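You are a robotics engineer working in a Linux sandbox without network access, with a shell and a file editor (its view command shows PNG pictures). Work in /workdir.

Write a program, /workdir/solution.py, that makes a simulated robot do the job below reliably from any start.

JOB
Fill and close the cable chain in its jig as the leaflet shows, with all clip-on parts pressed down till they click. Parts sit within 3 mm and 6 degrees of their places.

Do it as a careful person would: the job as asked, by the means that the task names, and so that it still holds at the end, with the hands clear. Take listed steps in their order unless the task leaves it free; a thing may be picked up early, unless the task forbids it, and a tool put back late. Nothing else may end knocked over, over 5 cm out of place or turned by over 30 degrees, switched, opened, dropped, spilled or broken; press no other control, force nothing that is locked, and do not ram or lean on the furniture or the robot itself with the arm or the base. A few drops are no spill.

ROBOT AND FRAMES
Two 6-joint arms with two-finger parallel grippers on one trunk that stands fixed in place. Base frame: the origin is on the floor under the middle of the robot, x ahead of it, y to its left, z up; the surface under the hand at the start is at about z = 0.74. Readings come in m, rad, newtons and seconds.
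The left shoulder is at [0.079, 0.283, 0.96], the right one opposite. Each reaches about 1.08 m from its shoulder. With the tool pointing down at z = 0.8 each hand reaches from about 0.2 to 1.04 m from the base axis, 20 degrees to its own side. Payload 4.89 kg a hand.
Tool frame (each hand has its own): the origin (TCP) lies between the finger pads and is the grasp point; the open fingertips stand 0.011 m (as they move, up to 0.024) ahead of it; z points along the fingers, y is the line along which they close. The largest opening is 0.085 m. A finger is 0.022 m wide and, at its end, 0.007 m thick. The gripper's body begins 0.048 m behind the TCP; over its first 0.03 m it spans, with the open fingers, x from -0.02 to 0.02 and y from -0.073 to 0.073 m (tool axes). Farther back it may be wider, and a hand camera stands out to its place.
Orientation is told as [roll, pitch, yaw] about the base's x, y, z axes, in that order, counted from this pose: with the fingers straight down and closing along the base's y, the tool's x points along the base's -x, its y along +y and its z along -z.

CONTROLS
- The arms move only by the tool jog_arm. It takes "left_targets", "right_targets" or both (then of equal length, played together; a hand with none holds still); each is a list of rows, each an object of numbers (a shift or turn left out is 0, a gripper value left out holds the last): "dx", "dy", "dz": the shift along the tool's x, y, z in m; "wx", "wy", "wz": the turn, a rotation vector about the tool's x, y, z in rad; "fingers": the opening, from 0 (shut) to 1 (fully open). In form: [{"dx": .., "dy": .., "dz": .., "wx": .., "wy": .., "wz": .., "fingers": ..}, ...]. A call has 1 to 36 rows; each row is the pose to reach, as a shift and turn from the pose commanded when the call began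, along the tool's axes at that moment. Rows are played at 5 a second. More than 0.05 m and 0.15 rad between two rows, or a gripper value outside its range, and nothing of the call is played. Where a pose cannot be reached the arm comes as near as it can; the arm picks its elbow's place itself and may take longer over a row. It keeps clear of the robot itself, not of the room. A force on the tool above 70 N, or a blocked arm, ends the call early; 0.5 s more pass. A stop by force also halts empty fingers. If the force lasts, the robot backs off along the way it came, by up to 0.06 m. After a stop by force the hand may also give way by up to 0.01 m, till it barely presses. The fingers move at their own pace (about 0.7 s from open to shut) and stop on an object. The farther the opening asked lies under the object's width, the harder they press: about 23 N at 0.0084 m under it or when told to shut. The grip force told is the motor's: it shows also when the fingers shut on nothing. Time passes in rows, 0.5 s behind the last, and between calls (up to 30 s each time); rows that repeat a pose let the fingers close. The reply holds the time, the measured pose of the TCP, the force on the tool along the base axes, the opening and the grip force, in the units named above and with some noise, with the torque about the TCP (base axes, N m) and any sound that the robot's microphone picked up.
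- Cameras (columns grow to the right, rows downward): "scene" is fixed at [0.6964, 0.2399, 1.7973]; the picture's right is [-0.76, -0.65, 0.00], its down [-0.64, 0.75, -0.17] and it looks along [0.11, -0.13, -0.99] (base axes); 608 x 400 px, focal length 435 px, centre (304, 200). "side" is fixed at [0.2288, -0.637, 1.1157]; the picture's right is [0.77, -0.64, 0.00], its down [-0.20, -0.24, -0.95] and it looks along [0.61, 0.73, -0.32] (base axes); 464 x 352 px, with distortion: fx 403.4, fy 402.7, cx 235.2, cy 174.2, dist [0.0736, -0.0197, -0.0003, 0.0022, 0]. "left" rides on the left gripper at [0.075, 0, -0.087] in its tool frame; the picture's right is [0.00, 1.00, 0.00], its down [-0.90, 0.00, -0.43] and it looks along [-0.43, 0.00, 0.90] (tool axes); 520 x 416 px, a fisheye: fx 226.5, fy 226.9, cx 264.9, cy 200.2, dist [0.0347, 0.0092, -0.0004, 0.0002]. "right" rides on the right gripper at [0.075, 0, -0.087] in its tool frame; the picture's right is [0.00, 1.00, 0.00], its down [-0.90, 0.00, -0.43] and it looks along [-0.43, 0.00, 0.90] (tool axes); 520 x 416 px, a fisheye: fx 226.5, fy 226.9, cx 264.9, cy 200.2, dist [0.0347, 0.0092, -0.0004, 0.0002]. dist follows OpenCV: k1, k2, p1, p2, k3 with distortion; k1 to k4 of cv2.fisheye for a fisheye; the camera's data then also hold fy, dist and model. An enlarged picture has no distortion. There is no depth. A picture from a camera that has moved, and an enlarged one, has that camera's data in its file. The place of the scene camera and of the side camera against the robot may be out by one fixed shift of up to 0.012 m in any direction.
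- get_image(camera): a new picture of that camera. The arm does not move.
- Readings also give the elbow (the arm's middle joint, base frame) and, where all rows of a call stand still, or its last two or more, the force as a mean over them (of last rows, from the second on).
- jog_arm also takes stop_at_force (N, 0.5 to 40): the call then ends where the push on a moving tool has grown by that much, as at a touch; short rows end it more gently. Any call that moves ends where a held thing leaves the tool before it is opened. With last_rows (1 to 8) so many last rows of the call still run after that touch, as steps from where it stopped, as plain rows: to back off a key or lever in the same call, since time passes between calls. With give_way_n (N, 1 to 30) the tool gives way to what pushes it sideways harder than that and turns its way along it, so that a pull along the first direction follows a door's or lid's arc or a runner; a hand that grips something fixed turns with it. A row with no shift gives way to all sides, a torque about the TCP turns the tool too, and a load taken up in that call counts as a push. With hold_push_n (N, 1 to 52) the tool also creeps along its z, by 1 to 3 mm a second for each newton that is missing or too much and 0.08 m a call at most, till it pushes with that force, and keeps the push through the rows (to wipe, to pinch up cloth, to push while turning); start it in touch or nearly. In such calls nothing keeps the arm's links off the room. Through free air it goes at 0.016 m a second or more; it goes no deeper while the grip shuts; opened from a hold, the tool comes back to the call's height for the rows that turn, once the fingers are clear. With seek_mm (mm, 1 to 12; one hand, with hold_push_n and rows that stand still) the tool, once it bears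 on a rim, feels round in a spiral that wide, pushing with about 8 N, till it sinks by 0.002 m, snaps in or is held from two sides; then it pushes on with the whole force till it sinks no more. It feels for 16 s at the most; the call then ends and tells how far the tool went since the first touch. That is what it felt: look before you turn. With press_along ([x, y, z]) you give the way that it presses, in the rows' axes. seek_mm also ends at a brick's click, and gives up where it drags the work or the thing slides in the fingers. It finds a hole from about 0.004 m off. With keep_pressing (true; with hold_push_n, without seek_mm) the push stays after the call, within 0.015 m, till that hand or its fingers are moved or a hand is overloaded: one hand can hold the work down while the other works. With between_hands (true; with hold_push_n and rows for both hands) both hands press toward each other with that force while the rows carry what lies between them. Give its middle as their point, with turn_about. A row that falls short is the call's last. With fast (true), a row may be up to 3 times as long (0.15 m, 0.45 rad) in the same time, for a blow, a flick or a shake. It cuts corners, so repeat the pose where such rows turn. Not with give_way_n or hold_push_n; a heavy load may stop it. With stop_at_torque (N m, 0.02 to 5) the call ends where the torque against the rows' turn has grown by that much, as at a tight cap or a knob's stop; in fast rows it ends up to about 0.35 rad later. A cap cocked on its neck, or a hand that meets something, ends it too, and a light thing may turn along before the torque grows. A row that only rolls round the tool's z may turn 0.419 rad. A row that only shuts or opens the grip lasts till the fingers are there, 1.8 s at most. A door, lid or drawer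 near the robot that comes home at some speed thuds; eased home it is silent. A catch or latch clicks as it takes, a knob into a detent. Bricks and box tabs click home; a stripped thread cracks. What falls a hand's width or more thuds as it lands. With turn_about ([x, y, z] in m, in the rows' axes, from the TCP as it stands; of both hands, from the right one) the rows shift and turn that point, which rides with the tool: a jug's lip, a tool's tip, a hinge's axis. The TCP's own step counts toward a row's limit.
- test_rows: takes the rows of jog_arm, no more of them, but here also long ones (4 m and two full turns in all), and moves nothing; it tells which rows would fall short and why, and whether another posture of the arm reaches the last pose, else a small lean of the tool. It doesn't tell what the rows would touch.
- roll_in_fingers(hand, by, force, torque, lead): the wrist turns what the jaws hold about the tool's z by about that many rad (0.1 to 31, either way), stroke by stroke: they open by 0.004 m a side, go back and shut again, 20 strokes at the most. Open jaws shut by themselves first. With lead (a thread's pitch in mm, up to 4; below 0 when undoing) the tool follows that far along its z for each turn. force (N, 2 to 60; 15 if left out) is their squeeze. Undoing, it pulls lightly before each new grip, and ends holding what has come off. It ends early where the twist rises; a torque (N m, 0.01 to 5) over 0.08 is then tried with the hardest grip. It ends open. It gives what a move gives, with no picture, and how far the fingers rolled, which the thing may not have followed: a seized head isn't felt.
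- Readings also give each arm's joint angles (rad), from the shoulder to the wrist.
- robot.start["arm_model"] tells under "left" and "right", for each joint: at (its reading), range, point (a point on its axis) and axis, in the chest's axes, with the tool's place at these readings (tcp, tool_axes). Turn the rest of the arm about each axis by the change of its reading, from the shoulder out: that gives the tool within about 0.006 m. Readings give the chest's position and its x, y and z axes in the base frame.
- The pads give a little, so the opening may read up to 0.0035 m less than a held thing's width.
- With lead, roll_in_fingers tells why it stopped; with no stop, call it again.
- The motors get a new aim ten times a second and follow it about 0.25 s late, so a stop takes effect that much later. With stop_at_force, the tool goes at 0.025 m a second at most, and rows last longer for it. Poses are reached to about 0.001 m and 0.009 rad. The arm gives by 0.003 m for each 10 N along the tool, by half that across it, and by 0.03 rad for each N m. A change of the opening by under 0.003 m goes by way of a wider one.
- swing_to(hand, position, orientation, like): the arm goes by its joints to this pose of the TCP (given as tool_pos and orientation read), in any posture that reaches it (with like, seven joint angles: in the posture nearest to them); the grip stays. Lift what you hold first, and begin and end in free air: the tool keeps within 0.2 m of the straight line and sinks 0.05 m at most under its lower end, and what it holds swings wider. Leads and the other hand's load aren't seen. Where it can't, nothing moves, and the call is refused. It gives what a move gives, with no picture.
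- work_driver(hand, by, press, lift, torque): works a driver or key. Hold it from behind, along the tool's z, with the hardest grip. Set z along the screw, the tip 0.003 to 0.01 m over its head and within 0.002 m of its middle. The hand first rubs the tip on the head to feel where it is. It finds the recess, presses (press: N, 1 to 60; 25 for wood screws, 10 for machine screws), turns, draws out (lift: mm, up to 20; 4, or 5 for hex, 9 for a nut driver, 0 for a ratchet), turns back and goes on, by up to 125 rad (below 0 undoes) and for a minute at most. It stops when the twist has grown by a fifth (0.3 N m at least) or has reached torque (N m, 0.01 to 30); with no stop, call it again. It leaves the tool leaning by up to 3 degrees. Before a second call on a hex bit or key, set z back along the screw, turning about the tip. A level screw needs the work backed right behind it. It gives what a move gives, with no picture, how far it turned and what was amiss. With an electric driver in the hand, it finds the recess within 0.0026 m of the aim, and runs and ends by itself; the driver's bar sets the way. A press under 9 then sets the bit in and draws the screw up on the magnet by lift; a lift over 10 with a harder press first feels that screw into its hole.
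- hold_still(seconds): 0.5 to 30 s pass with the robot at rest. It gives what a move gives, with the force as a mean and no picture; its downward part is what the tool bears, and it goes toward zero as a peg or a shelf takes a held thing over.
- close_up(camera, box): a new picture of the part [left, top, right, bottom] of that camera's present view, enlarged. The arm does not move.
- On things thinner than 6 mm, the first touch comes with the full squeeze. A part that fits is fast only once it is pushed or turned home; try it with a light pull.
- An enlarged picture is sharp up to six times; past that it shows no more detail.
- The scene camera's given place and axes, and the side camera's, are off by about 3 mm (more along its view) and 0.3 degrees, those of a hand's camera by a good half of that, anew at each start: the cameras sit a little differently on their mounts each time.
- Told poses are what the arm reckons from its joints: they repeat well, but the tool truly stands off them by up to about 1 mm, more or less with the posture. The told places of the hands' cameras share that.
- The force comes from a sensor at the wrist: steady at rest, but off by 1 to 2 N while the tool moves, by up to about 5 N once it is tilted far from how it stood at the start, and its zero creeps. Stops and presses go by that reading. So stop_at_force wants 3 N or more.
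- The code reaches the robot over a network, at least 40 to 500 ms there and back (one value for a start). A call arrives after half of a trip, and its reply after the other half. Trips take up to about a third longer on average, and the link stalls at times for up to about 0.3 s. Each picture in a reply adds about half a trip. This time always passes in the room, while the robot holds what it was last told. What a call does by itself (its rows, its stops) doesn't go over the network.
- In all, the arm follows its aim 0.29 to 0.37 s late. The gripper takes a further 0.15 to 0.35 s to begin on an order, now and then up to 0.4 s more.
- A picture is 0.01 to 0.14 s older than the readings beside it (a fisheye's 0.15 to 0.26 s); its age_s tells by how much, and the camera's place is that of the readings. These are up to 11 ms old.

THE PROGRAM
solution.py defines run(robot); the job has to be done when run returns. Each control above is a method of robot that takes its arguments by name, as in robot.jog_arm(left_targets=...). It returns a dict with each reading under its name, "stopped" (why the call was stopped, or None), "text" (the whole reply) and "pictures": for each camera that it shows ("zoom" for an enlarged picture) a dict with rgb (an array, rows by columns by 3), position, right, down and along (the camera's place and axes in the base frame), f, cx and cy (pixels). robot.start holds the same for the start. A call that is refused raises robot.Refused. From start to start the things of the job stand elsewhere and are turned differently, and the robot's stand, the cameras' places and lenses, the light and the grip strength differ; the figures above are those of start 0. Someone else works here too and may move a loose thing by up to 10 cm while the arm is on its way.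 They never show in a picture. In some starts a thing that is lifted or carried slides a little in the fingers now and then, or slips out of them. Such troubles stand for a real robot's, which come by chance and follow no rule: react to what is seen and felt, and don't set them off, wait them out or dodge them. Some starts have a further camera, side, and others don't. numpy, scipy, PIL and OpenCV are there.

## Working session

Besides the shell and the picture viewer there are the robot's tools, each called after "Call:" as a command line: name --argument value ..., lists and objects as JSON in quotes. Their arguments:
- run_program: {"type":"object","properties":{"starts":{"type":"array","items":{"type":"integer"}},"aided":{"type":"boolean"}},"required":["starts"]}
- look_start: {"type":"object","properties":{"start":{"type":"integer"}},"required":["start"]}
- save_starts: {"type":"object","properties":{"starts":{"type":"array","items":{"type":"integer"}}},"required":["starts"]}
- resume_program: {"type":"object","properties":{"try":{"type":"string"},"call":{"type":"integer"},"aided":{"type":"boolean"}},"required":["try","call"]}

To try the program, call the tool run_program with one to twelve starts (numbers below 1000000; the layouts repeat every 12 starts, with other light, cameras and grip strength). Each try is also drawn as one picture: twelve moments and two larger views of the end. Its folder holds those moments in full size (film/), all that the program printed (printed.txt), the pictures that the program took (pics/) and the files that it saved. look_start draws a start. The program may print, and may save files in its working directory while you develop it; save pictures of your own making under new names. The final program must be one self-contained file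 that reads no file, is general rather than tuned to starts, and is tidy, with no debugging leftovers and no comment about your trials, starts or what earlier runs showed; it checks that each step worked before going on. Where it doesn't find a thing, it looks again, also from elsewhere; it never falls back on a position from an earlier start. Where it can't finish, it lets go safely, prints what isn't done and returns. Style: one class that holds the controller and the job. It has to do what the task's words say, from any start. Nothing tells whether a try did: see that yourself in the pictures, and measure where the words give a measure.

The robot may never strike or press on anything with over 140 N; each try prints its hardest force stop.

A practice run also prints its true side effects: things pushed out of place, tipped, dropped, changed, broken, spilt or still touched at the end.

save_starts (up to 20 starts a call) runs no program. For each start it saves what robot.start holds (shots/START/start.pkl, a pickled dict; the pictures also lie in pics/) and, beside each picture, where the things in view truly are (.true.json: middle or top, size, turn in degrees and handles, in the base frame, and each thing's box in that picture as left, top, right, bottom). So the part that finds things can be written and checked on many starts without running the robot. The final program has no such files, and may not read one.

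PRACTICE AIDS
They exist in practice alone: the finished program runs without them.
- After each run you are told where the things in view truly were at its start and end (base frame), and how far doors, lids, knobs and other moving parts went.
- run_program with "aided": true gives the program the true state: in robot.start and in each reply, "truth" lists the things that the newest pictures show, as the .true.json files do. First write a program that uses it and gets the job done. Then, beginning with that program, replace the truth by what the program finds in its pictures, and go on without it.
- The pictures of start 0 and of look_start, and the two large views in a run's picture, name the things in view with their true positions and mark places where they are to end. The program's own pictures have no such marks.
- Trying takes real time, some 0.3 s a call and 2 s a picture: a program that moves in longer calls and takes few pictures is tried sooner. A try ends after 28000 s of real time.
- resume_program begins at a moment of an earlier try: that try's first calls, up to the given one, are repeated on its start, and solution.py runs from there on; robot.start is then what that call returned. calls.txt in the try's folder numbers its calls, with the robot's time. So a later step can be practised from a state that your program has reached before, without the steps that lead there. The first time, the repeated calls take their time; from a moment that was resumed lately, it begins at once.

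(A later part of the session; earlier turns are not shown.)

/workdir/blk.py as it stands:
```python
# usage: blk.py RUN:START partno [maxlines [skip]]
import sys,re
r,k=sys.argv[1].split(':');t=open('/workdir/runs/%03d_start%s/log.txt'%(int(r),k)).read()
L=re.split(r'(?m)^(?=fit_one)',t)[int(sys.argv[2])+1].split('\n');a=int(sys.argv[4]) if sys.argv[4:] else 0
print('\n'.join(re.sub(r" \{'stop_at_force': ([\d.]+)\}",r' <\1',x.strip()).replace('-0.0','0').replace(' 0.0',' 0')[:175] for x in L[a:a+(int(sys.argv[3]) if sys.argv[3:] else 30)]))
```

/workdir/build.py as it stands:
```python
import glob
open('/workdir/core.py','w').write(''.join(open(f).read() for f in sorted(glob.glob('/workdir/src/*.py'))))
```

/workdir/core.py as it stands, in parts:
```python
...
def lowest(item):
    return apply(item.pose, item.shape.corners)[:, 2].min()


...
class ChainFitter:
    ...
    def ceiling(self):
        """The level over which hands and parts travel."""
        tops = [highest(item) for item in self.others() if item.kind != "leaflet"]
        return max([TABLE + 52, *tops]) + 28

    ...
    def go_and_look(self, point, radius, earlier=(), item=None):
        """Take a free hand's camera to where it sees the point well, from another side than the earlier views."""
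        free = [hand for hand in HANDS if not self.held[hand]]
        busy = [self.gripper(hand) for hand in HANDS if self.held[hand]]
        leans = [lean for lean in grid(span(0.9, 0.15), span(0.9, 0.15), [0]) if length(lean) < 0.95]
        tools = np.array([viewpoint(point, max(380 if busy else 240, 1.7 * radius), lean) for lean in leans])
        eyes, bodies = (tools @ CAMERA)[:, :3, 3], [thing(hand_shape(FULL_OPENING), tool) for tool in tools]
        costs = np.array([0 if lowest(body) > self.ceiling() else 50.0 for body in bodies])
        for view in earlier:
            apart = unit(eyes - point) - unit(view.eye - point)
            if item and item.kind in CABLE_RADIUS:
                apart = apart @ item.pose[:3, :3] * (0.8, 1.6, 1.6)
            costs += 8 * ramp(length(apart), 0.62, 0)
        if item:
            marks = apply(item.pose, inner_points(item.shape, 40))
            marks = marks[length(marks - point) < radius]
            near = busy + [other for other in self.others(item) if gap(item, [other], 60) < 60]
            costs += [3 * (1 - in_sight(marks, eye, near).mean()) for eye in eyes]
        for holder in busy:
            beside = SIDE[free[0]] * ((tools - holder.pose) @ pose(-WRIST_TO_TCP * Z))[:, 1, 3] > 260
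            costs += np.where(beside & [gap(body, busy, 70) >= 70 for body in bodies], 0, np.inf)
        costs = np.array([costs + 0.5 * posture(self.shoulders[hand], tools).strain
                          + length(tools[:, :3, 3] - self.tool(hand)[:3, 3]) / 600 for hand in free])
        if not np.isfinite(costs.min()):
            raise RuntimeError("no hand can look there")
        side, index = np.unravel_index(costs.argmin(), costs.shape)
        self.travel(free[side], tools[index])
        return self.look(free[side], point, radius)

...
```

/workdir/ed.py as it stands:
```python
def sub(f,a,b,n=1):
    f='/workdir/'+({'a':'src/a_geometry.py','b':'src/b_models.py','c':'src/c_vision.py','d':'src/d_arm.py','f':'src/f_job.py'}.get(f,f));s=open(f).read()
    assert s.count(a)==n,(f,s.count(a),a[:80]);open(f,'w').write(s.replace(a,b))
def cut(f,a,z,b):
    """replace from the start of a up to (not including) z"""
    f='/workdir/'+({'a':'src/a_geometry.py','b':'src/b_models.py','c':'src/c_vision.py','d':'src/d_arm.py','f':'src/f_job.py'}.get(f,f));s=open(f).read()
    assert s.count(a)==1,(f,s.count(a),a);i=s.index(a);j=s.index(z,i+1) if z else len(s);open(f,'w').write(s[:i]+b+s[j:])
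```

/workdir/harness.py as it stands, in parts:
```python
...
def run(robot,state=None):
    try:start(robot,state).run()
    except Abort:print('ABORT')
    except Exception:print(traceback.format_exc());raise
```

Call:
run_program --starts '[12,13,14,17,20,21]' --aided true

```text
start 12: the program crashed; ended at 964 s after 381 calls; force stops 0; side effects: fill separator is still touched; picture: runs/015_start12/film.png
truly, at the start (base frame, m): strain relief comb middle [0.933, 0.405, 0.766], turned -91.0 degrees; strain relief comb middle [0.932, 0.361, 0.766], turned -91.0 degrees; orange cable length middle [0.984, 0.13, 0.763], turned -96.0 degrees; green cable length middle [1.016, 0.126, 0.761], turned -96.0 degrees; grey cable length middle [1.048, 0.123, 0.762], turned -96.0 degrees; separator middle [0.736, 0.442, 0.768], turned -91.0 degrees; separator middle [0.734, 0.378, 0.768], turned -91.0 degrees; separator middle [0.776, 0.441, 0.768], turned -91.0 degrees; separator middle [0.774, 0.377, 0.768], turned -91.0 degrees; separator middle [0.816, 0.44, 0.768], turned -91.0 degrees; separator middle [0.814, 0.376, 0.768], turned -91.0 degrees; black end bracket middle [0.726, 0.162, 0.758], turned -108.0 degrees; blue end bracket middle [0.701, 0.054, 0.758], turned -113.0 degrees; crossbar middle [0.696, -0.2, 0.758], turned 0.0 degrees; crossbar middle [1.006, -0.145, 0.746], turned 146.0 degrees; crossbar middle [0.889, -0.128, 0.746], turned 88.0 degrees
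truly, at the end (base frame, m): strain relief comb middle [0.933, 0.405, 0.766], turned -91.0 degrees; strain relief comb middle [0.932, 0.361, 0.766], turned -91.0 degrees; orange cable length middle [0.984, 0.13, 0.763], turned -96.0 degrees; green cable length middle [1.016, 0.126, 0.761], turned -96.0 degrees; grey cable length middle [1.048, 0.123, 0.762], turned -96.0 degrees; separator middle [0.855, -0.014, 0.771], turned 82.0 degrees; separator middle [0.856, 0.1, 0.836], turned 90.0 degrees; separator middle [0.762, 0.431, 0.756], turned -102.0 degrees; separator middle [0.881, -0.018, 0.772], turned -98.0 degrees; separator middle [0.891, 0.147, 0.755], turned 4.0 degrees; separator middle [0.814, 0.376, 0.768], turned -91.0 degrees; black end bracket middle [0.726, 0.162, 0.758], turned -108.0 degrees; blue end bracket middle [0.701, 0.054, 0.758], turned -113.0 degrees; crossbar middle [0.696, -0.2, 0.758], turned 0.0 degrees; crossbar middle [1.006, -0.145, 0.746], turned 146.0 degrees; crossbar middle [0.889, -0.128, 0.746], turned 88.0 degrees
Traceback (most recent call last):
  File "/workdir/harness.py", line 113, in run
    try:start(robot,state).run()
        ~~~~~~~~~~~~~~~~~~~~~~^^
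  File "/workdir/harness.py", line 70, in run
    if s.chain.pose is None:return super().run()
                                   ~~~~~~~~~~~^^
  File "/workdir/core.py", line 1616, in run
    del step[self.fit_one(kind, [seat for other, seat in step if other == kind])]
             ~~~~~~~~~~~~^^^^^^^^^^^^^^^^^^^^^^^^^^^^^^^^^^^^^^^^^^^^^^^^^^^^^^^
  File "/workdir/harness.py", line 100, in f
    try:r=getattr(ChainFitter,name)(s,*a,**k)
          ~~~~~~~~~~~~~~~~~~~~~~~~~^^^^^^^^^^
  File "/workdir/core.py", line 1600, in fit_one
    if self.advance(part, seats):
       ~~~~~~~~~~~~^^^^^^^^^^^^^
  File "/workdir/harness.py", line 100, in f
    try:r=getattr(ChainFitter,name)(s,*a,**k)
          ~~~~~~~~~~~~~~~~~~~~~~~~~^^^^^^^^^^
  File "/workdir/core.py", line 1583, in advance
    self.insert(part, plan.put, seat)
    ~~~~~~~~~~~^^^^^^^^^^^^^^^^^^^^^^
  File "/workdir/harness.py", line 100, in f
    try:r=getattr(ChainFitter,name)(s,*a,**k)
          ~~~~~~~~~~~~~~~~~~~~~~~~~^^^^^^^^^^
  File "/workdir/core.py", line 1403, in insert
    self.carry(hand, goal, in_doubt=attempt > 0)
    ~~~~~~~~~~^^^^^^^^^^^^^^^^^^^^^^^^^^^^^^^^^^
  File "/workdir/core.py", line 1362, in carry
    self.review_hold(hand, view)
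    ~~~~~~~~~~~~~~~~^^^^^^^^^^^^
  File "/workdir/harness.py", line 100, in f
    try:r=getattr(ChainFitter,name)(s,*a,**k)
          ~~~~~~~~~~~~~~~~~~~~~~~~~^^^^^^^^^^
  File "/workdir/core.py", line 1343, in review_hold
    views = [own_view, self.go_and_look(middle(part), min(part.shape.radius + 45, 120), [own_view], part)]
                       ~~~~~~~~~~~~~~~~^^^^^^^^^^^^^^^^^^^^^^^^^^^^^^^^^^^^^^^^^^^^^^^^^^^^^^^^^^^^^^^^^^
  File "/workdir/core.py", line 1157, in go_and_look
    costs += 8 * ramp(length(apart), 0.62, 0)
numpy._core._exceptions._UFuncOutputCastingError: Cannot cast ufunc 'add' output from dtype('float64') to dtype('int64') with casting rule 'same_kind'

start 13: the program crashed; ended at 251 s after 112 calls; force stops 0; side effects: fill separator is still touched; picture: runs/015_start13/film.png
truly, at the start (base frame, m): strain relief comb middle [0.876, 0.147, 0.766], turned -88.0 degrees; strain relief comb middle [0.878, 0.103, 0.766], turned -88.0 degrees; orange cable length middle [0.998, -0.113, 0.763], turned -90.0 degrees; green cable length middle [1.03, -0.113, 0.761], turned -90.0 degrees; grey cable length middle [1.062, -0.113, 0.762], turned -90.0 degrees; separator middle [0.677, 0.171, 0.768], turned -88.0 degrees; separator middle [0.68, 0.107, 0.768], turned -88.0 degrees; separator middle [0.717, 0.173, 0.768], turned -88.0 degrees; separator middle [0.72, 0.109, 0.768], turned -88.0 degrees; separator middle [0.757, 0.175, 0.768], turned -88.0 degrees; separator middle [0.76, 0.111, 0.768], turned -88.0 degrees; black end bracket middle [0.755, -0.116, 0.758], turned -6.0 degrees; blue end bracket middle [0.706, -0.241, 0.758], turned 69.0 degrees; crossbar middle [0.699, -0.417, 0.756], turned 169.0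 degrees; crossbar middle [0.748, -0.45, 0.758], turned 0.0 degrees; crossbar middle [1.054, -0.367, 0.746], turned 31.0 degrees
truly, at the end (base frame, m): strain relief comb middle [0.876, 0.147, 0.766], turned -88.0 degrees; strain relief comb middle [0.878, 0.103, 0.766], turned -88.0 degrees; orange cable length middle [0.998, -0.113, 0.763], turned -90.0 degrees; green cable length middle [1.03, -0.113, 0.761], turned -90.0 degrees; grey cable length middle [1.062, -0.113, 0.762], turned -90.0 degrees; separator middle [0.677, 0.171, 0.768], turned -88.0 degrees; separator middle [0.68, 0.107, 0.768], turned -88.0 degrees; separator middle [0.857, -0.147, 0.836], turned -90.0 degrees; separator middle [0.72, 0.109, 0.768], turned -88.0 degrees; separator middle [0.857, -0.05, 0.766], turned 90.0 degrees; separator middle [0.76, 0.111, 0.768], turned -88.0 degrees; black end bracket middle [0.755, -0.116, 0.758], turned -6.0 degrees; blue end bracket middle [0.706, -0.241, 0.758], turned 69.0 degrees; crossbar middle [0.699, -0.417, 0.756], turned 169.0 degrees; crossbar middle [0.748, -0.45, 0.758], turned 0.0 degrees; crossbar middle [1.054, -0.367, 0.746], turned 31.0 degrees
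Traceback (most recent call last):
  File "/workdir/harness.py", line 113, in run
    try:start(robot,state).run()
        ~~~~~~~~~~~~~~~~~~~~~~^^
  File "/workdir/harness.py", line 70, in run
    if s.chain.pose is None:return super().run()
                                   ~~~~~~~~~~~^^
  File "/workdir/core.py", line 1616, in run
    del step[self.fit_one(kind, [seat for other, seat in step if other == kind])]
             ~~~~~~~~~~~~^^^^^^^^^^^^^^^^^^^^^^^^^^^^^^^^^^^^^^^^^^^^^^^^^^^^^^^
  File "/workdir/harness.py", line 100, in f
    try:r=getattr(ChainFitter,name)(s,*a,**k)
          ~~~~~~~~~~~~~~~~~~~~~~~~~^^^^^^^^^^
  File "/workdir/core.py", line 1600, in fit_one
    if self.advance(part, seats):
       ~~~~~~~~~~~~^^^^^^^^^^^^^
  File "/workdir/harness.py", line 100, in f
    try:r=getattr(ChainFitter,name)(s,*a,**k)
          ~~~~~~~~~~~~~~~~~~~~~~~~~^^^^^^^^^^
  File "/workdir/core.py", line 1583, in advance
    self.insert(part, plan.put, seat)
    ~~~~~~~~~~~^^^^^^^^^^^^^^^^^^^^^^
  File "/workdir/harness.py", line 100, in f
    try:r=getattr(ChainFitter,name)(s,*a,**k)
          ~~~~~~~~~~~~~~~~~~~~~~~~~^^^^^^^^^^
  File "/workdir/core.py", line 1403, in insert
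    self.carry(hand, goal, in_doubt=attempt > 0)
    ~~~~~~~~~~^^^^^^^^^^^^^^^^^^^^^^^^^^^^^^^^^^
  File "/workdir/core.py", line 1362, in carry
    self.review_hold(hand, view)
    ~~~~~~~~~~~~~~~~^^^^^^^^^^^^
  File "/workdir/harness.py", line 100, in f
    try:r=getattr(ChainFitter,name)(s,*a,**k)
          ~~~~~~~~~~~~~~~~~~~~~~~~~^^^^^^^^^^
  File "/workdir/core.py", line 1343, in review_hold
    views = [own_view, self.go_and_look(middle(part), min(part.shape.radius + 45, 120), [own_view], part)]
                       ~~~~~~~~~~~~~~~~^^^^^^^^^^^^^^^^^^^^^^^^^^^^^^^^^^^^^^^^^^^^^^^^^^^^^^^^^^^^^^^^^^
  File "/workdir/core.py", line 1157, in go_and_look
    costs += 8 * ramp(length(apart), 0.62, 0)
numpy._core._exceptions._UFuncOutputCastingError: Cannot cast ufunc 'add' output from dtype('float64') to dtype('int64') with casting rule 'same_kind'

start 14: the program crashed; ended at 156 s after 75 calls; force stops 0; side effects: fill separator is still touched; picture: runs/015_start14/film.png
truly, at the start (base frame, m): strain relief comb middle [0.889, 0.425, 0.766], turned -91.0 degrees; strain relief comb middle [0.889, 0.381, 0.766], turned -91.0 degrees; orange cable length middle [0.994, 0.138, 0.763], turned -87.0 degrees; green cable length middle [1.026, 0.14, 0.761], turned -87.0 degrees; grey cable length middle [1.058, 0.141, 0.762], turned -87.0 degrees; separator middle [0.692, 0.458, 0.768], turned -91.0 degrees; separator middle [0.691, 0.394, 0.768], turned -91.0 degrees; separator middle [0.732, 0.458, 0.768], turned -91.0 degrees; separator middle [0.731, 0.394, 0.768], turned -91.0 degrees; separator middle [0.772, 0.458, 0.768], turned -91.0 degrees; separator middle [0.771, 0.394, 0.768], turned -91.0 degrees; black end bracket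 middle [0.742, 0.187, 0.758], turned -148.0 degrees; blue end bracket middle [0.682, 0.027, 0.758], turned -123.0 degrees; crossbar middle [0.775, -0.073, 0.746], turned -165.0 degrees; crossbar middle [0.634, -0.184, 0.746], turned 1.0 degrees; crossbar middle [1.026, -0.175, 0.746], turned 45.0 degrees
truly, at the end (base frame, m): strain relief comb middle [0.889, 0.425, 0.766], turned -91.0 degrees; strain relief comb middle [0.889, 0.381, 0.766], turned -91.0 degrees; orange cable length middle [0.994, 0.138, 0.763], turned -87.0 degrees; green cable length middle [1.026, 0.14, 0.761], turned -87.0 degrees; grey cable length middle [1.058, 0.141, 0.762], turned -87.0 degrees; separator middle [0.669, -0.06, 0.826], turned 81.0 degrees; separator middle [0.691, 0.394, 0.768], turned -91.0 degrees; separator middle [0.732, 0.458, 0.768], turned -91.0 degrees; separator middle [0.731, 0.394, 0.768], turned -91.0 degrees; separator middle [0.772, 0.458, 0.768], turned -91.0 degrees; separator middle [0.771, 0.394, 0.768], turned -91.0 degrees; black end bracket middle [0.742, 0.187, 0.758], turned -147.0 degrees; blue end bracket middle [0.682, 0.027, 0.758], turned -123.0 degrees; crossbar middle [0.775, -0.073, 0.746], turned -165.0 degrees; crossbar middle [0.634, -0.184, 0.746], turned 1.0 degrees; crossbar middle [1.026, -0.175, 0.746], turned 45.0 degrees
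Traceback (most recent call last):
  File "/workdir/harness.py", line 113, in run
    try:start(robot,state).run()
        ~~~~~~~~~~~~~~~~~~~~~~^^
  File "/workdir/harness.py", line 70, in run
    if s.chain.pose is None:return super().run()
                                   ~~~~~~~~~~~^^
  File "/workdir/core.py", line 1616, in run
    del step[self.fit_one(kind, [seat for other, seat in step if other == kind])]
             ~~~~~~~~~~~~^^^^^^^^^^^^^^^^^^^^^^^^^^^^^^^^^^^^^^^^^^^^^^^^^^^^^^^
  File "/workdir/harness.py", line 100, in f
    try:r=getattr(ChainFitter,name)(s,*a,**k)
          ~~~~~~~~~~~~~~~~~~~~~~~~~^^^^^^^^^^
  File "/workdir/core.py", line 1600, in fit_one
    if self.advance(part, seats):
       ~~~~~~~~~~~~^^^^^^^^^^^^^
  File "/workdir/harness.py", line 100, in f
    try:r=getattr(ChainFitter,name)(s,*a,**k)
          ~~~~~~~~~~~~~~~~~~~~~~~~~^^^^^^^^^^
  File "/workdir/core.py", line 1581, in advance
    return self.set_down(part, plan.put)
           ~~~~~~~~~~~~~^^^^^^^^^^^^^^^^
  File "/workdir/harness.py", line 100, in f
    try:r=getattr(ChainFitter,name)(s,*a,**k)
          ~~~~~~~~~~~~~~~~~~~~~~~~~^^^^^^^^^^
  File "/workdir/core.py", line 1390, in set_down
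    self.carry(hand, way.pose)
    ~~~~~~~~~~^^^^^^^^^^^^^^^^
  File "/workdir/core.py", line 1362, in carry
    self.review_hold(hand, view)
    ~~~~~~~~~~~~~~~~^^^^^^^^^^^^
  File "/workdir/harness.py", line 100, in f
    try:r=getattr(ChainFitter,name)(s,*a,**k)
          ~~~~~~~~~~~~~~~~~~~~~~~~~^^^^^^^^^^
  File "/workdir/core.py", line 1343, in review_hold
    views = [own_view, self.go_and_look(middle(part), min(part.shape.radius + 45, 120), [own_view], part)]
                       ~~~~~~~~~~~~~~~~^^^^^^^^^^^^^^^^^^^^^^^^^^^^^^^^^^^^^^^^^^^^^^^^^^^^^^^^^^^^^^^^^^
  File "/workdir/core.py", line 1157, in go_and_look
    costs += 8 * ramp(length(apart), 0.62, 0)
numpy._core._exceptions._UFuncOutputCastingError: Cannot cast ufunc 'add' output from dtype('float64') to dtype('int64') with casting rule 'same_kind'

start 17: the program crashed; ended at 372 s after 150 calls; force stops 0; side effects: fill separator is still touched; picture: runs/015_start17/film.png
truly, at the start (base frame, m): strain relief comb middle [0.91, 0.394, 0.766], turned -86.0 degrees; strain relief comb middle [0.913, 0.35, 0.766], turned -86.0 degrees; orange cable length middle [0.991, 0.093, 0.763], turned -96.0 degrees; green cable length middle [1.023, 0.09, 0.761], turned -96.0 degrees; grey cable length middle [1.055, 0.086, 0.762], turned -96.0 degrees; separator middle [0.711, 0.412, 0.768], turned -86.0 degrees; separator middle [0.715, 0.349, 0.768], turned -86.0 degrees; separator middle [0.751, 0.415, 0.768], turned -86.0 degrees; separator middle [0.755, 0.351, 0.768], turned -86.0 degrees; separator middle [0.79, 0.418, 0.768], turned -86.0 degrees; separator middle [0.795, 0.354, 0.768], turned -86.0 degrees; black end bracket middle [0.782, 0.529, 0.758], turned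 -122.0 degrees; blue end bracket middle [0.683, 0.116, 0.758], turned -64.0 degrees; crossbar middle [0.911, -0.142, 0.75], turned 96.0 degrees; crossbar middle [0.699, -0.03, 0.746], turned 174.0 degrees; crossbar middle [0.789, -0.112, 0.746], turned 80.0 degrees
truly, at the end (base frame, m): strain relief comb middle [0.91, 0.394, 0.766], turned -86.0 degrees; strain relief comb middle [0.913, 0.35, 0.766], turned -86.0 degrees; orange cable length middle [0.991, 0.093, 0.763], turned -96.0 degrees; green cable length middle [1.023, 0.09, 0.761], turned -96.0 degrees; grey cable length middle [1.055, 0.086, 0.762], turned -96.0 degrees; separator middle [0.883, 0.097, 0.836], turned 90.0 degrees; separator middle [0.715, 0.349, 0.768], turned -86.0 degrees; separator middle [0.857, 0.099, 0.766], turned 90.0 degrees; separator middle [0.755, 0.351, 0.768], turned -86.0 degrees; separator middle [0.857, -0.001, 0.766], turned 90.0 degrees; separator middle [0.795, 0.354, 0.768], turned -86.0 degrees; black end bracket middle [0.782, 0.529, 0.758], turned -122.0 degrees; blue end bracket middle [0.683, 0.116, 0.758], turned -64.0 degrees; crossbar middle [0.911, -0.142, 0.75], turned 96.0 degrees; crossbar middle [0.699, -0.03, 0.746], turned 174.0 degrees; crossbar middle [0.789, -0.112, 0.746], turned 80.0 degrees
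Traceback (most recent call last):
  File "/workdir/harness.py", line 113, in run
    try:start(robot,state).run()
        ~~~~~~~~~~~~~~~~~~~~~~^^
  File "/workdir/harness.py", line 70, in run
    if s.chain.pose is None:return super().run()
                                   ~~~~~~~~~~~^^
  File "/workdir/core.py", line 1616, in run
    del step[self.fit_one(kind, [seat for other, seat in step if other == kind])]
             ~~~~~~~~~~~~^^^^^^^^^^^^^^^^^^^^^^^^^^^^^^^^^^^^^^^^^^^^^^^^^^^^^^^
  File "/workdir/harness.py", line 100, in f
    try:r=getattr(ChainFitter,name)(s,*a,**k)
          ~~~~~~~~~~~~~~~~~~~~~~~~~^^^^^^^^^^
  File "/workdir/core.py", line 1600, in fit_one
    if self.advance(part, seats):
       ~~~~~~~~~~~~^^^^^^^^^^^^^
  File "/workdir/harness.py", line 100, in f
    try:r=getattr(ChainFitter,name)(s,*a,**k)
          ~~~~~~~~~~~~~~~~~~~~~~~~~^^^^^^^^^^
  File "/workdir/core.py", line 1583, in advance
    self.insert(part, plan.put, seat)
    ~~~~~~~~~~~^^^^^^^^^^^^^^^^^^^^^^
  File "/workdir/harness.py", line 100, in f
    try:r=getattr(ChainFitter,name)(s,*a,**k)
          ~~~~~~~~~~~~~~~~~~~~~~~~~^^^^^^^^^^
  File "/workdir/core.py", line 1403, in insert
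    self.carry(hand, goal, in_doubt=attempt > 0)
    ~~~~~~~~~~^^^^^^^^^^^^^^^^^^^^^^^^^^^^^^^^^^
  File "/workdir/core.py", line 1362, in carry
    self.review_hold(hand, view)
    ~~~~~~~~~~~~~~~~^^^^^^^^^^^^
  File "/workdir/harness.py", line 100, in f
    try:r=getattr(ChainFitter,name)(s,*a,**k)
          ~~~~~~~~~~~~~~~~~~~~~~~~~^^^^^^^^^^
  File "/workdir/core.py", line 1343, in review_hold
    views = [own_view, self.go_and_look(middle(part), min(part.shape.radius + 45, 120), [own_view], part)]
                       ~~~~~~~~~~~~~~~~^^^^^^^^^^^^^^^^^^^^^^^^^^^^^^^^^^^^^^^^^^^^^^^^^^^^^^^^^^^^^^^^^^
  File "/workdir/core.py", line 1157, in go_and_look
    costs += 8 * ramp(length(apart), 0.62, 0)
numpy._core._exceptions._UFuncOutputCastingError: Cannot cast ufunc 'add' output from dtype('float64') to dtype('int64') with casting rule 'same_kind'

start 20: the program crashed; ended at 105 s after 58 calls; force stops 0; side effects: fill separator is still touched; picture: runs/015_start20/film.png
truly, at the start (base frame, m): strain relief comb middle [0.883, 0.144, 0.766], turned -79.0 degrees; strain relief comb middle [0.891, 0.1, 0.766], turned -79.0 degrees; orange cable length middle [0.996, -0.038, 0.762], turned 93.0 degrees; green cable length middle [1.029, -0.144, 0.761], turned -90.0 degrees; grey cable length middle [1.061, -0.143, 0.762], turned -90.0 degrees; separator middle [0.682, 0.139, 0.768], turned -79.0 degrees; separator middle [0.694, 0.076, 0.768], turned -79.0 degrees; separator middle [0.721, 0.146, 0.768], turned -79.0 degrees; separator middle [0.733, 0.083, 0.768], turned -79.0 degrees; separator middle [0.761, 0.153, 0.768], turned -79.0 degrees; separator middle [0.772, 0.09, 0.768], turned -79.0 degrees; black end bracket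 middle [0.676, -0.159, 0.758], turned -164.0 degrees; blue end bracket middle [0.653, -0.293, 0.758], turned -173.0 degrees; crossbar middle [0.658, -0.572, 0.746], turned 71.0 degrees; crossbar middle [0.844, -0.545, 0.746], turned -101.0 degrees; crossbar middle [0.931, -0.47, 0.755], turned -63.0 degrees
truly, at the end (base frame, m): strain relief comb middle [0.883, 0.144, 0.766], turned -79.0 degrees; strain relief comb middle [0.891, 0.1, 0.766], turned -79.0 degrees; orange cable length middle [0.996, -0.038, 0.762], turned 93.0 degrees; green cable length middle [1.029, -0.144, 0.761], turned -90.0 degrees; grey cable length middle [1.061, -0.143, 0.762], turned -90.0 degrees; separator middle [0.682, 0.139, 0.768], turned -79.0 degrees; separator middle [0.694, 0.076, 0.768], turned -79.0 degrees; separator middle [0.721, 0.146, 0.768], turned -79.0 degrees; separator middle [0.733, 0.083, 0.768], turned -79.0 degrees; separator middle [0.856, -0.049, 0.834], turned -90.0 degrees; separator middle [0.772, 0.09, 0.768], turned -79.0 degrees; black end bracket middle [0.676, -0.159, 0.758], turned -164.0 degrees; blue end bracket middle [0.653, -0.293, 0.758], turned -173.0 degrees; crossbar middle [0.658, -0.572, 0.746], turned 71.0 degrees; crossbar middle [0.844, -0.545, 0.746], turned -101.0 degrees; crossbar middle [0.931, -0.47, 0.755], turned -63.0 degrees
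Traceback (most recent call last):
  File "/workdir/harness.py", line 113, in run
    try:start(robot,state).run()
        ~~~~~~~~~~~~~~~~~~~~~~^^
  File "/workdir/harness.py", line 70, in run
    if s.chain.pose is None:return super().run()
                                   ~~~~~~~~~~~^^
  File "/workdir/core.py", line 1616, in run
    del step[self.fit_one(kind, [seat for other, seat in step if other == kind])]
             ~~~~~~~~~~~~^^^^^^^^^^^^^^^^^^^^^^^^^^^^^^^^^^^^^^^^^^^^^^^^^^^^^^^
  File "/workdir/harness.py", line 100, in f
    try:r=getattr(ChainFitter,name)(s,*a,**k)
          ~~~~~~~~~~~~~~~~~~~~~~~~~^^^^^^^^^^
  File "/workdir/core.py", line 1600, in fit_one
    if self.advance(part, seats):
       ~~~~~~~~~~~~^^^^^^^^^^^^^
  File "/workdir/harness.py", line 100, in f
    try:r=getattr(ChainFitter,name)(s,*a,**k)
          ~~~~~~~~~~~~~~~~~~~~~~~~~^^^^^^^^^^
  File "/workdir/core.py", line 1583, in advance
    self.insert(part, plan.put, seat)
    ~~~~~~~~~~~^^^^^^^^^^^^^^^^^^^^^^
  File "/workdir/harness.py", line 100, in f
    try:r=getattr(ChainFitter,name)(s,*a,**k)
          ~~~~~~~~~~~~~~~~~~~~~~~~~^^^^^^^^^^
  File "/workdir/core.py", line 1403, in insert
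    self.carry(hand, goal, in_doubt=attempt > 0)
    ~~~~~~~~~~^^^^^^^^^^^^^^^^^^^^^^^^^^^^^^^^^^
  File "/workdir/core.py", line 1362, in carry
    self.review_hold(hand, view)
    ~~~~~~~~~~~~~~~~^^^^^^^^^^^^
  File "/workdir/harness.py", line 100, in f
    try:r=getattr(ChainFitter,name)(s,*a,**k)
          ~~~~~~~~~~~~~~~~~~~~~~~~~^^^^^^^^^^
  File "/workdir/core.py", line 1343, in review_hold
    views = [own_view, self.go_and_look(middle(part), min(part.shape.radius + 45, 120), [own_view], part)]
                       ~~~~~~~~~~~~~~~~^^^^^^^^^^^^^^^^^^^^^^^^^^^^^^^^^^^^^^^^^^^^^^^^^^^^^^^^^^^^^^^^^^
  File "/workdir/core.py", line 1157, in go_and_look
    costs += 8 * ramp(length(apart), 0.62, 0)
numpy._core._exceptions._UFuncOutputCastingError: Cannot cast ufunc 'add' output from dtype('float64') to dtype('int64') with casting rule 'same_kind'

start 21: the program crashed; ended at 686 s after 274 calls; force stops 0; side effects: fill separator is still touched; picture: runs/015_start21/film.png
truly, at the start (base frame, m): strain relief comb middle [0.954, 0.218, 0.766], turned -112.0 degrees; strain relief comb middle [0.937, 0.177, 0.766], turned -112.0 degrees; orange cable length middle [0.971, -0.105, 0.763], turned -86.0 degrees; green cable length middle [1.002, -0.102, 0.761], turned -86.0 degrees; grey cable length middle [1.034, -0.1, 0.762], turned -86.0 degrees; separator middle [0.782, 0.322, 0.768], turned -112.0 degrees; separator middle [0.758, 0.263, 0.768], turned -112.0 degrees; separator middle [0.819, 0.307, 0.768], turned -112.0 degrees; separator middle [0.795, 0.248, 0.768], turned -112.0 degrees; separator middle [0.856, 0.292, 0.768], turned -112.0 degrees; separator middle [0.832, 0.233, 0.768], turned -112.0 degrees; black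 end bracket middle [0.697, -0.064, 0.758], turned -176.0 degrees; blue end bracket middle [0.713, -0.276, 0.758], turned 115.0 degrees; crossbar middle [0.925, -0.323, 0.746], turned 96.0 degrees; crossbar middle [0.725, -0.552, 0.746], turned 160.0 degrees; crossbar middle [0.716, -0.171, 0.746], turned -125.0 degrees
truly, at the end (base frame, m): strain relief comb middle [0.954, 0.218, 0.766], turned -112.0 degrees; strain relief comb middle [0.937, 0.177, 0.766], turned -112.0 degrees; orange cable length middle [0.971, -0.105, 0.763], turned -86.0 degrees; green cable length middle [1.002, -0.102, 0.761], turned -86.0 degrees; grey cable length middle [1.034, -0.1, 0.762], turned -86.0 degrees; separator middle [0.857, 0.0, 0.766], turned 90.0 degrees; separator middle [0.883, 0.0, 0.766], turned -90.0 degrees; separator middle [0.857, -0.1, 0.766], turned -90.0 degrees; separator middle [0.854, -0.075, 0.751], turned 82.0 degrees; separator middle [0.883, -0.1, 0.766], turned 90.0 degrees; separator middle [0.836, 0.156, 0.833], turned -66.0 degrees; black end bracket middle [0.697, -0.064, 0.758], turned -176.0 degrees; blue end bracket middle [0.713, -0.276, 0.758], turned 115.0 degrees; crossbar middle [0.925, -0.323, 0.746], turned 96.0 degrees; crossbar middle [0.725, -0.552, 0.746], turned 160.0 degrees; crossbar middle [0.716, -0.171, 0.746], turned -125.0 degrees
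Traceback (most recent call last):
  File "/workdir/harness.py", line 113, in run
    try:start(robot,state).run()
        ~~~~~~~~~~~~~~~~~~~~~~^^
  File "/workdir/harness.py", line 70, in run
    if s.chain.pose is None:return super().run()
                                   ~~~~~~~~~~~^^
  File "/workdir/core.py", line 1616, in run
    del step[self.fit_one(kind, [seat for other, seat in step if other == kind])]
             ~~~~~~~~~~~~^^^^^^^^^^^^^^^^^^^^^^^^^^^^^^^^^^^^^^^^^^^^^^^^^^^^^^^
  File "/workdir/harness.py", line 100, in f
    try:r=getattr(ChainFitter,name)(s,*a,**k)
          ~~~~~~~~~~~~~~~~~~~~~~~~~^^^^^^^^^^
  File "/workdir/core.py", line 1600, in fit_one
    if self.advance(part, seats):
       ~~~~~~~~~~~~^^^^^^^^^^^^^
  File "/workdir/harness.py", line 100, in f
    try:r=getattr(ChainFitter,name)(s,*a,**k)
          ~~~~~~~~~~~~~~~~~~~~~~~~~^^^^^^^^^^
  File "/workdir/core.py", line 1583, in advance
    self.insert(part, plan.put, seat)
    ~~~~~~~~~~~^^^^^^^^^^^^^^^^^^^^^^
  File "/workdir/harness.py", line 100, in f
    try:r=getattr(ChainFitter,name)(s,*a,**k)
          ~~~~~~~~~~~~~~~~~~~~~~~~~^^^^^^^^^^
  File "/workdir/core.py", line 1403, in insert
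    self.carry(hand, goal, in_doubt=attempt > 0)
    ~~~~~~~~~~^^^^^^^^^^^^^^^^^^^^^^^^^^^^^^^^^^
  File "/workdir/core.py", line 1362, in carry
    self.review_hold(hand, view)
    ~~~~~~~~~~~~~~~~^^^^^^^^^^^^
  File "/workdir/harness.py", line 100, in f
    try:r=getattr(ChainFitter,name)(s,*a,**k)
          ~~~~~~~~~~~~~~~~~~~~~~~~~^^^^^^^^^^
  File "/workdir/core.py", line 1343, in review_hold
    views = [own_view, self.go_and_look(middle(part), min(part.shape.radius + 45, 120), [own_view], part)]
                       ~~~~~~~~~~~~~~~~^^^^^^^^^^^^^^^^^^^^^^^^^^^^^^^^^^^^^^^^^^^^^^^^^^^^^^^^^^^^^^^^^^
  File "/workdir/core.py", line 1157, in go_and_look
    costs += 8 * ramp(length(apart), 0.62, 0)
numpy._core._exceptions._UFuncOutputCastingError: Cannot cast ufunc 'add' output from dtype('float64') to dtype('int64') with casting rule 'same_kind'
```

```bash
cd /workdir && python - <<'E'
from ed import *
sub('f','[0 if lowest(body) > self.ceiling() else 50.0 for body in bodies]','[0.0 if lowest(body) > self.ceiling() else 50.0 for body in bodies]')
sub('harness.py',"print(traceback.format_exc());raise","print(traceback.format_exc())")
E
python build.py; python summ.py 15 | cut -c1-420
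```

```text
== 12 layout 0 4 parts c262 t634 real626 cpu170 MB385 | numpy._core._exceptions._UFuncOutputCastingError: Cannot cast ufunc 'add' output from dtype('float64
   0 separator c39 F1 cost3 | SEAT insert DROPPED ! slipped out of | PASS_TO_SEAT hand_over insert
   1 separator c88 F1 cost2 | SEAT insert DROPPED ! slipped out of | PASS_TO_SEAT hand_over insert
   2 separator c138 F5 cost4 | SEAT insert DROPPED ! slipped out of | FETCH set_down ! slipped out of | survey survey SEAT ! is no longer where it was | PASS_TO_SEAT ! met something on their way down to | PASS_TO_SEAT ! met something on their way down to | PASS_TO_SEAT ! met something on their way down to | PASS ! met something on their way down to | PASS_TO_SEAT ! met something on their way down to SKIP
   3 separator c262 F3 cost4 | PASS_TO_SEAT hand_over insert DROPPED ! slipped out of | FETCH set_down ! slipped out of | FETCH set_down | PASS hand_over set_down | SEAT insert review_hold Traceback File File File File File File File File File File File File File
== 13 layout 1 2 parts c91 t208 real221 cpu38 MB375 | numpy._core._exceptions._UFuncOutputCastingError: Cannot cast ufunc 'add' output from dtype('float64
   0 separator c36 F1 cost1 | SEAT insert DROPPED ! slipped out of | PASS_TO_SEAT hand_over insert
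   1 separator c91 F1 cost0 | SEAT insert review_hold Traceback File File File File File File File File File File File File File
== 14 layout 2 1 parts c42 t48 real78 cpu21 MB193 | numpy._core._exceptions._UFuncOutputCastingError: Cannot cast ufunc 'add' output from dtype('float64
   0 separator c42 F0 cost4 | SEAT insert DROPPED ! slipped out of | FETCH set_down review_hold Traceback File File File File File File File File File File File File File
== 17 layout 5 3 parts c129 t323 real324 cpu48 MB372 | numpy._core._exceptions._UFuncOutputCastingError: Cannot cast ufunc 'add' output from dtype('float64
   0 separator c36 F1 cost3 | SEAT insert DROPPED ! slipped out of | PASS_TO_SEAT hand_over insert
   1 separator c84 F1 cost0 | SEAT insert DROPPED ! slipped out of | SEAT insert
   2 separator c129 F1 cost0 | SEAT insert review_hold Traceback File File File File File File File File File File File File File
== 20 layout 8 1 parts c36 t46 real77 cpu18 MB190 | numpy._core._exceptions._UFuncOutputCastingError: Cannot cast ufunc 'add' output from dtype('float64
   0 separator c36 F1 cost0 | SEAT insert review_hold Traceback File File File File File File File File File File File File File
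== 21 layout 9 6 parts c258 t639 real668 cpu147 MB382 | numpy._core._exceptions._UFuncOutputCastingError: Cannot cast ufunc 'add' output from dtype('float64
   1 separator c58 F1 cost1 | SEAT insert DROPPED ! slipped out of | PASS_TO_SEAT hand_over insert
   2 separator c123 F1 cost1 | SEAT insert DROPPED ! slipped out of | PASS_TO_SEAT hand_over insert
   4 separator c207 F0 cost1 | SEAT insert DROPPED ! slipped out of | !no hand can get a hold of | !no hand can get a hold of | !no hand can get a hold of | !no hand can get a hold of | !no hand can get a hold of | !no hand can get a hold of | !no hand can get a hold of SKIP
   5 separator c258 F0 cost1 | SEAT insert DROPPED review_hold Traceback File File File File File File File File File File File File File
```

```bash
cd /workdir && python blk.py 15:12 2 | cut -c1-170 | sed -n 8,34p; python blk.py 15:21 4 | cut -c1-170 | sed -n 10,22p; python blk.py 15:14 0 | cut -c1-170 | sed -n 12,24p
```

```text
shut w3.1 F[0.0 0 0.9]
insert separator left cost 0.1+0.0 w3.2/8.2 tilt 0 tip[-0.5 0 24.0]  c150
DROPPED at row 23
Trying again: the separator slipped out of the fingers.
advance separator  c151
match#206 separator q0.78 m118 [849.2 203.0 762.5][108.9 -13.5 35.8] 4s ERR [-0.1 0.3 0.9] yaw 37.0 tilt 108
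match#207 separator q0.77 m134 [849.0 203.0 762.7][109.5 -12.2 36.1] 1s ERR [-0.3 0.4 1.0] yaw 37.0 tilt 108
MISFIT separator [9.4 2.5 -9.0] 113.1
refit#208 chain q0.87 m1889 [870.2 100.3 748.3][0.5 0.1 -89.9] moved [-0.1 0.5 0.2][0.1 -0.4 0.1]
refit#209 separator q0.73 m132 [849.0 203.1 761.5][108.9 -10.4 36.8] moved [0.0 0.1 -1.2][-1.5 1.1 0.5] ERR [-0.2 0.5 -0.1] yaw 37.0 tilt 108
MISFIT separator [9.8 2.7 -10.4] 113.5
pick_up separator fetch 19.4 c159
take separator left cost 1.5+2.7 w37.0/44.0 tilt 15 tip[-1.0 -2.4 17.5] c159
refit#210 separator q0.96 m94 [849.6 203.0 761.3][109.1 -10.0 36.6] moved [0.3 0.3 0][0.0 0 0] ERR [0.2 0.3 -0.4] yaw 37.0 tilt 108
shut w20.7 F[-7.6 11.8 3.9]
set_down separator left cost 0.2+2.7 w37.0/49.0 tilt 15 tip[-1.0 -2.4 17.5] c166
c167 left [863.9 194.4 840.8][-0.1 15.2 30.0] F[-0.4 -0.4 0.5] w0.0  stopped in row 5 (left hand): the held thing left the tool; the commanded pose is now the measured on
Trying again: the separator slipped out of the fingers.
advance separator  c167
match#211 separator q0.62 m44 [847.4 136.6 783.6][169.4 10.7 80.5] 4s ERR?
match#212 separator q0.48 m17 [846.9 141.2 789.2][162.7 6.4 77.6] 2s ERR?
match#213 separator q0.61 m66 [898.8 86.5 763.0][103.2 24.3 -86.7] 4s ERR?
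match#214 separator q0.46 m19 [865.4 83.6 759.4][-35.3 82.3 -43.9] 2s ERR?
DROPPED at row 26
Trying again: the separator slipped out of the fingers.
advance separator  c220
match#243 separator q0.80 m125 [836.3 -72.5 752.7][94.5 0 81.7] 3s ERR [-0.5 0 0.3] yaw 82.0 tilt 95
match#244 separator q0.95 m138 [836.5 -72.7 752.9][94.5 0 81.8] 1s ERR [-0.2 -0.2 0.5] yaw 82.0 tilt 95
Trying again: no hand can get a hold of the separator.
advance separator  c228
match#245 separator q0.83 m131 [836.5 -72.7 752.9][94.5 0 81.9] 1s ERR [-0.2 -0.2 0.5] yaw 82.0 tilt 95
Trying again: no hand can get a hold of the separator.
advance separator  c233
match#246 separator q0.89 m142 [837.1 -73.4 752.9][94.5 0 81.8] 1s ERR [0.3 -0.9 0.5] yaw 82.0 tilt 95
Trying again: no hand can get a hold of the separator.
advance separator  c238
insert separator left cost 0.1+0.0 w3.2/8.2 tilt 0 tip[-0.5 0 24.0]  c53
DROPPED at row 23
Trying again: the separator slipped out of the fingers.
advance separator  c54
match#174 separator q0.40 m-8 [809.9 5.1 766.0][56.9 88.5 147.6] 5s ERR?
match#175 separator q0.80 m146 [755.9 171.7 748.5][94.5 0 133.4] 4s ERR [0.5 -0.3 0.1] yaw 134.0 tilt 96
match#176 black bracket q0.84 m625 [741.8 187.2 739.9][0.0 0 32.6] 1s ERR [-0.2 0.2 0.2] yaw -147.0 tilt 0
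match#177 separator q0.87 m130 [756.2 172.3 748.6][96.3 0.2 133.4] 1s ERR [0.9 0.3 -0.4] yaw 134.0 tilt 96
pick_up separator fetch 18.7 c66
take separator left cost 1.0+2.6 w26.0/38.0 tilt 0 tip[1.7 -0.8 25.9] c66
refit#178 separator q0.79 m68 [756.0 172.6 748.6][96.3 0.2 133.4] moved [-0.3 0.3 0][0 0 0] ERR [0.6 0.5 -0.4] yaw 134.0 tilt 96
shut w20.0 F[0.5 0 2.9]
set_down separator left cost 0.1+2.6 w26.0/38.0 tilt 0 tip[1.7 -0.8 25.9] c73
```

```bash
cd /workdir && grep -n "def clear_height" -A12 src/a_geometry.py; grep -n "def gap" -A16 src/a_geometry.py; sed -n '/def locate/,/# ---- handling/p' src/f_job.py; ls runs/015_start21/s runs/015_start12/s | tr '\n' ' '
```

```text
181:def clear_height(items, others, margin):
182-    """How far above their poses the things must stop, coming from above, to keep that margin from the others."""
183-    for height in range(60, -1, -1):
184-        if any(gap(thing(item.shape, raised(item.pose, height)), others, margin) < margin for item in items):
185-            return height + 1
186-    return 0
187-
188-
189-def in_sight(points, eye, blockers):
190-    """Which of the points have a free line to the eye."""
191-    free = np.ones(len(points), bool)
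192-    rays = unit(eye - points)
193-    for blocker in blockers:
167:def gap(item, others, most=6.0):
168-    """The narrowest gap between a thing and the others, as far as it is under `most`."""
169-    for other in others:
170-        if length(middle(item) - middle(other)) < item.shape.radius + other.shape.radius + most:
171-            for a, b in ((item, other), (other, item)):
172-                points = apply(inv(b.pose) @ a.pose, a.shape.points)
173-                near = ((points > b.shape.low - most) & (points < b.shape.high + most)).all(1)
174-                if near.any():
175-                    most = min(most, depth_outside(b.shape, points[near]).min())
176-                if most < -DEEP:
177-                    return most
178-    return most
179-
180-
181-def clear_height(items, others, margin):
182-    """How far above their poses the things must stop, coming from above, to keep that margin from the others."""
183-    for height in range(60, -1, -1):
    def locate(self, part):
        """Find a part exactly, also if it is no longer where it was."""
        best = Record(quality=0.0)
        if part.pose is not None:
            part.trail = part.trail or [middle(part)]
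            best = self.inspect(part)
        if best.quality < 0.6:
            for number, guess in enumerate(self.guesses(part)):
                part.pose = guess
                best = max(best, self.inspect(part, self.views), key=lambda found: found.quality)
                if best.quality > 0.66 - 0.04 * number:
                    break
        part.checked = best.quality > 0.5
        part.pose = best.pose if part.checked else None
        if not part.checked:
            raise RuntimeError(f"the {part.kind} is nowhere to be seen")

    # ---- handling
runs/015_start12/s: 101.pkl 138.pkl 151.pkl 167.pkl 201.pkl 226.pkl 235.pkl 244.pkl 253.pkl 262.pkl 294.pkl 311.pkl 333.pkl 362.pkl 39.pkl 51.pkl 88.pkl start.pkl  runs/015_start21/s: 123.pkl 136.pkl 185.pkl 207.pkl 220.pkl 228.pkl 233.pkl 238.pkl 243.pkl 248.pkl 253.pkl 258.pkl 39.pkl 58.pkl 70.pkl start.pkl 
```

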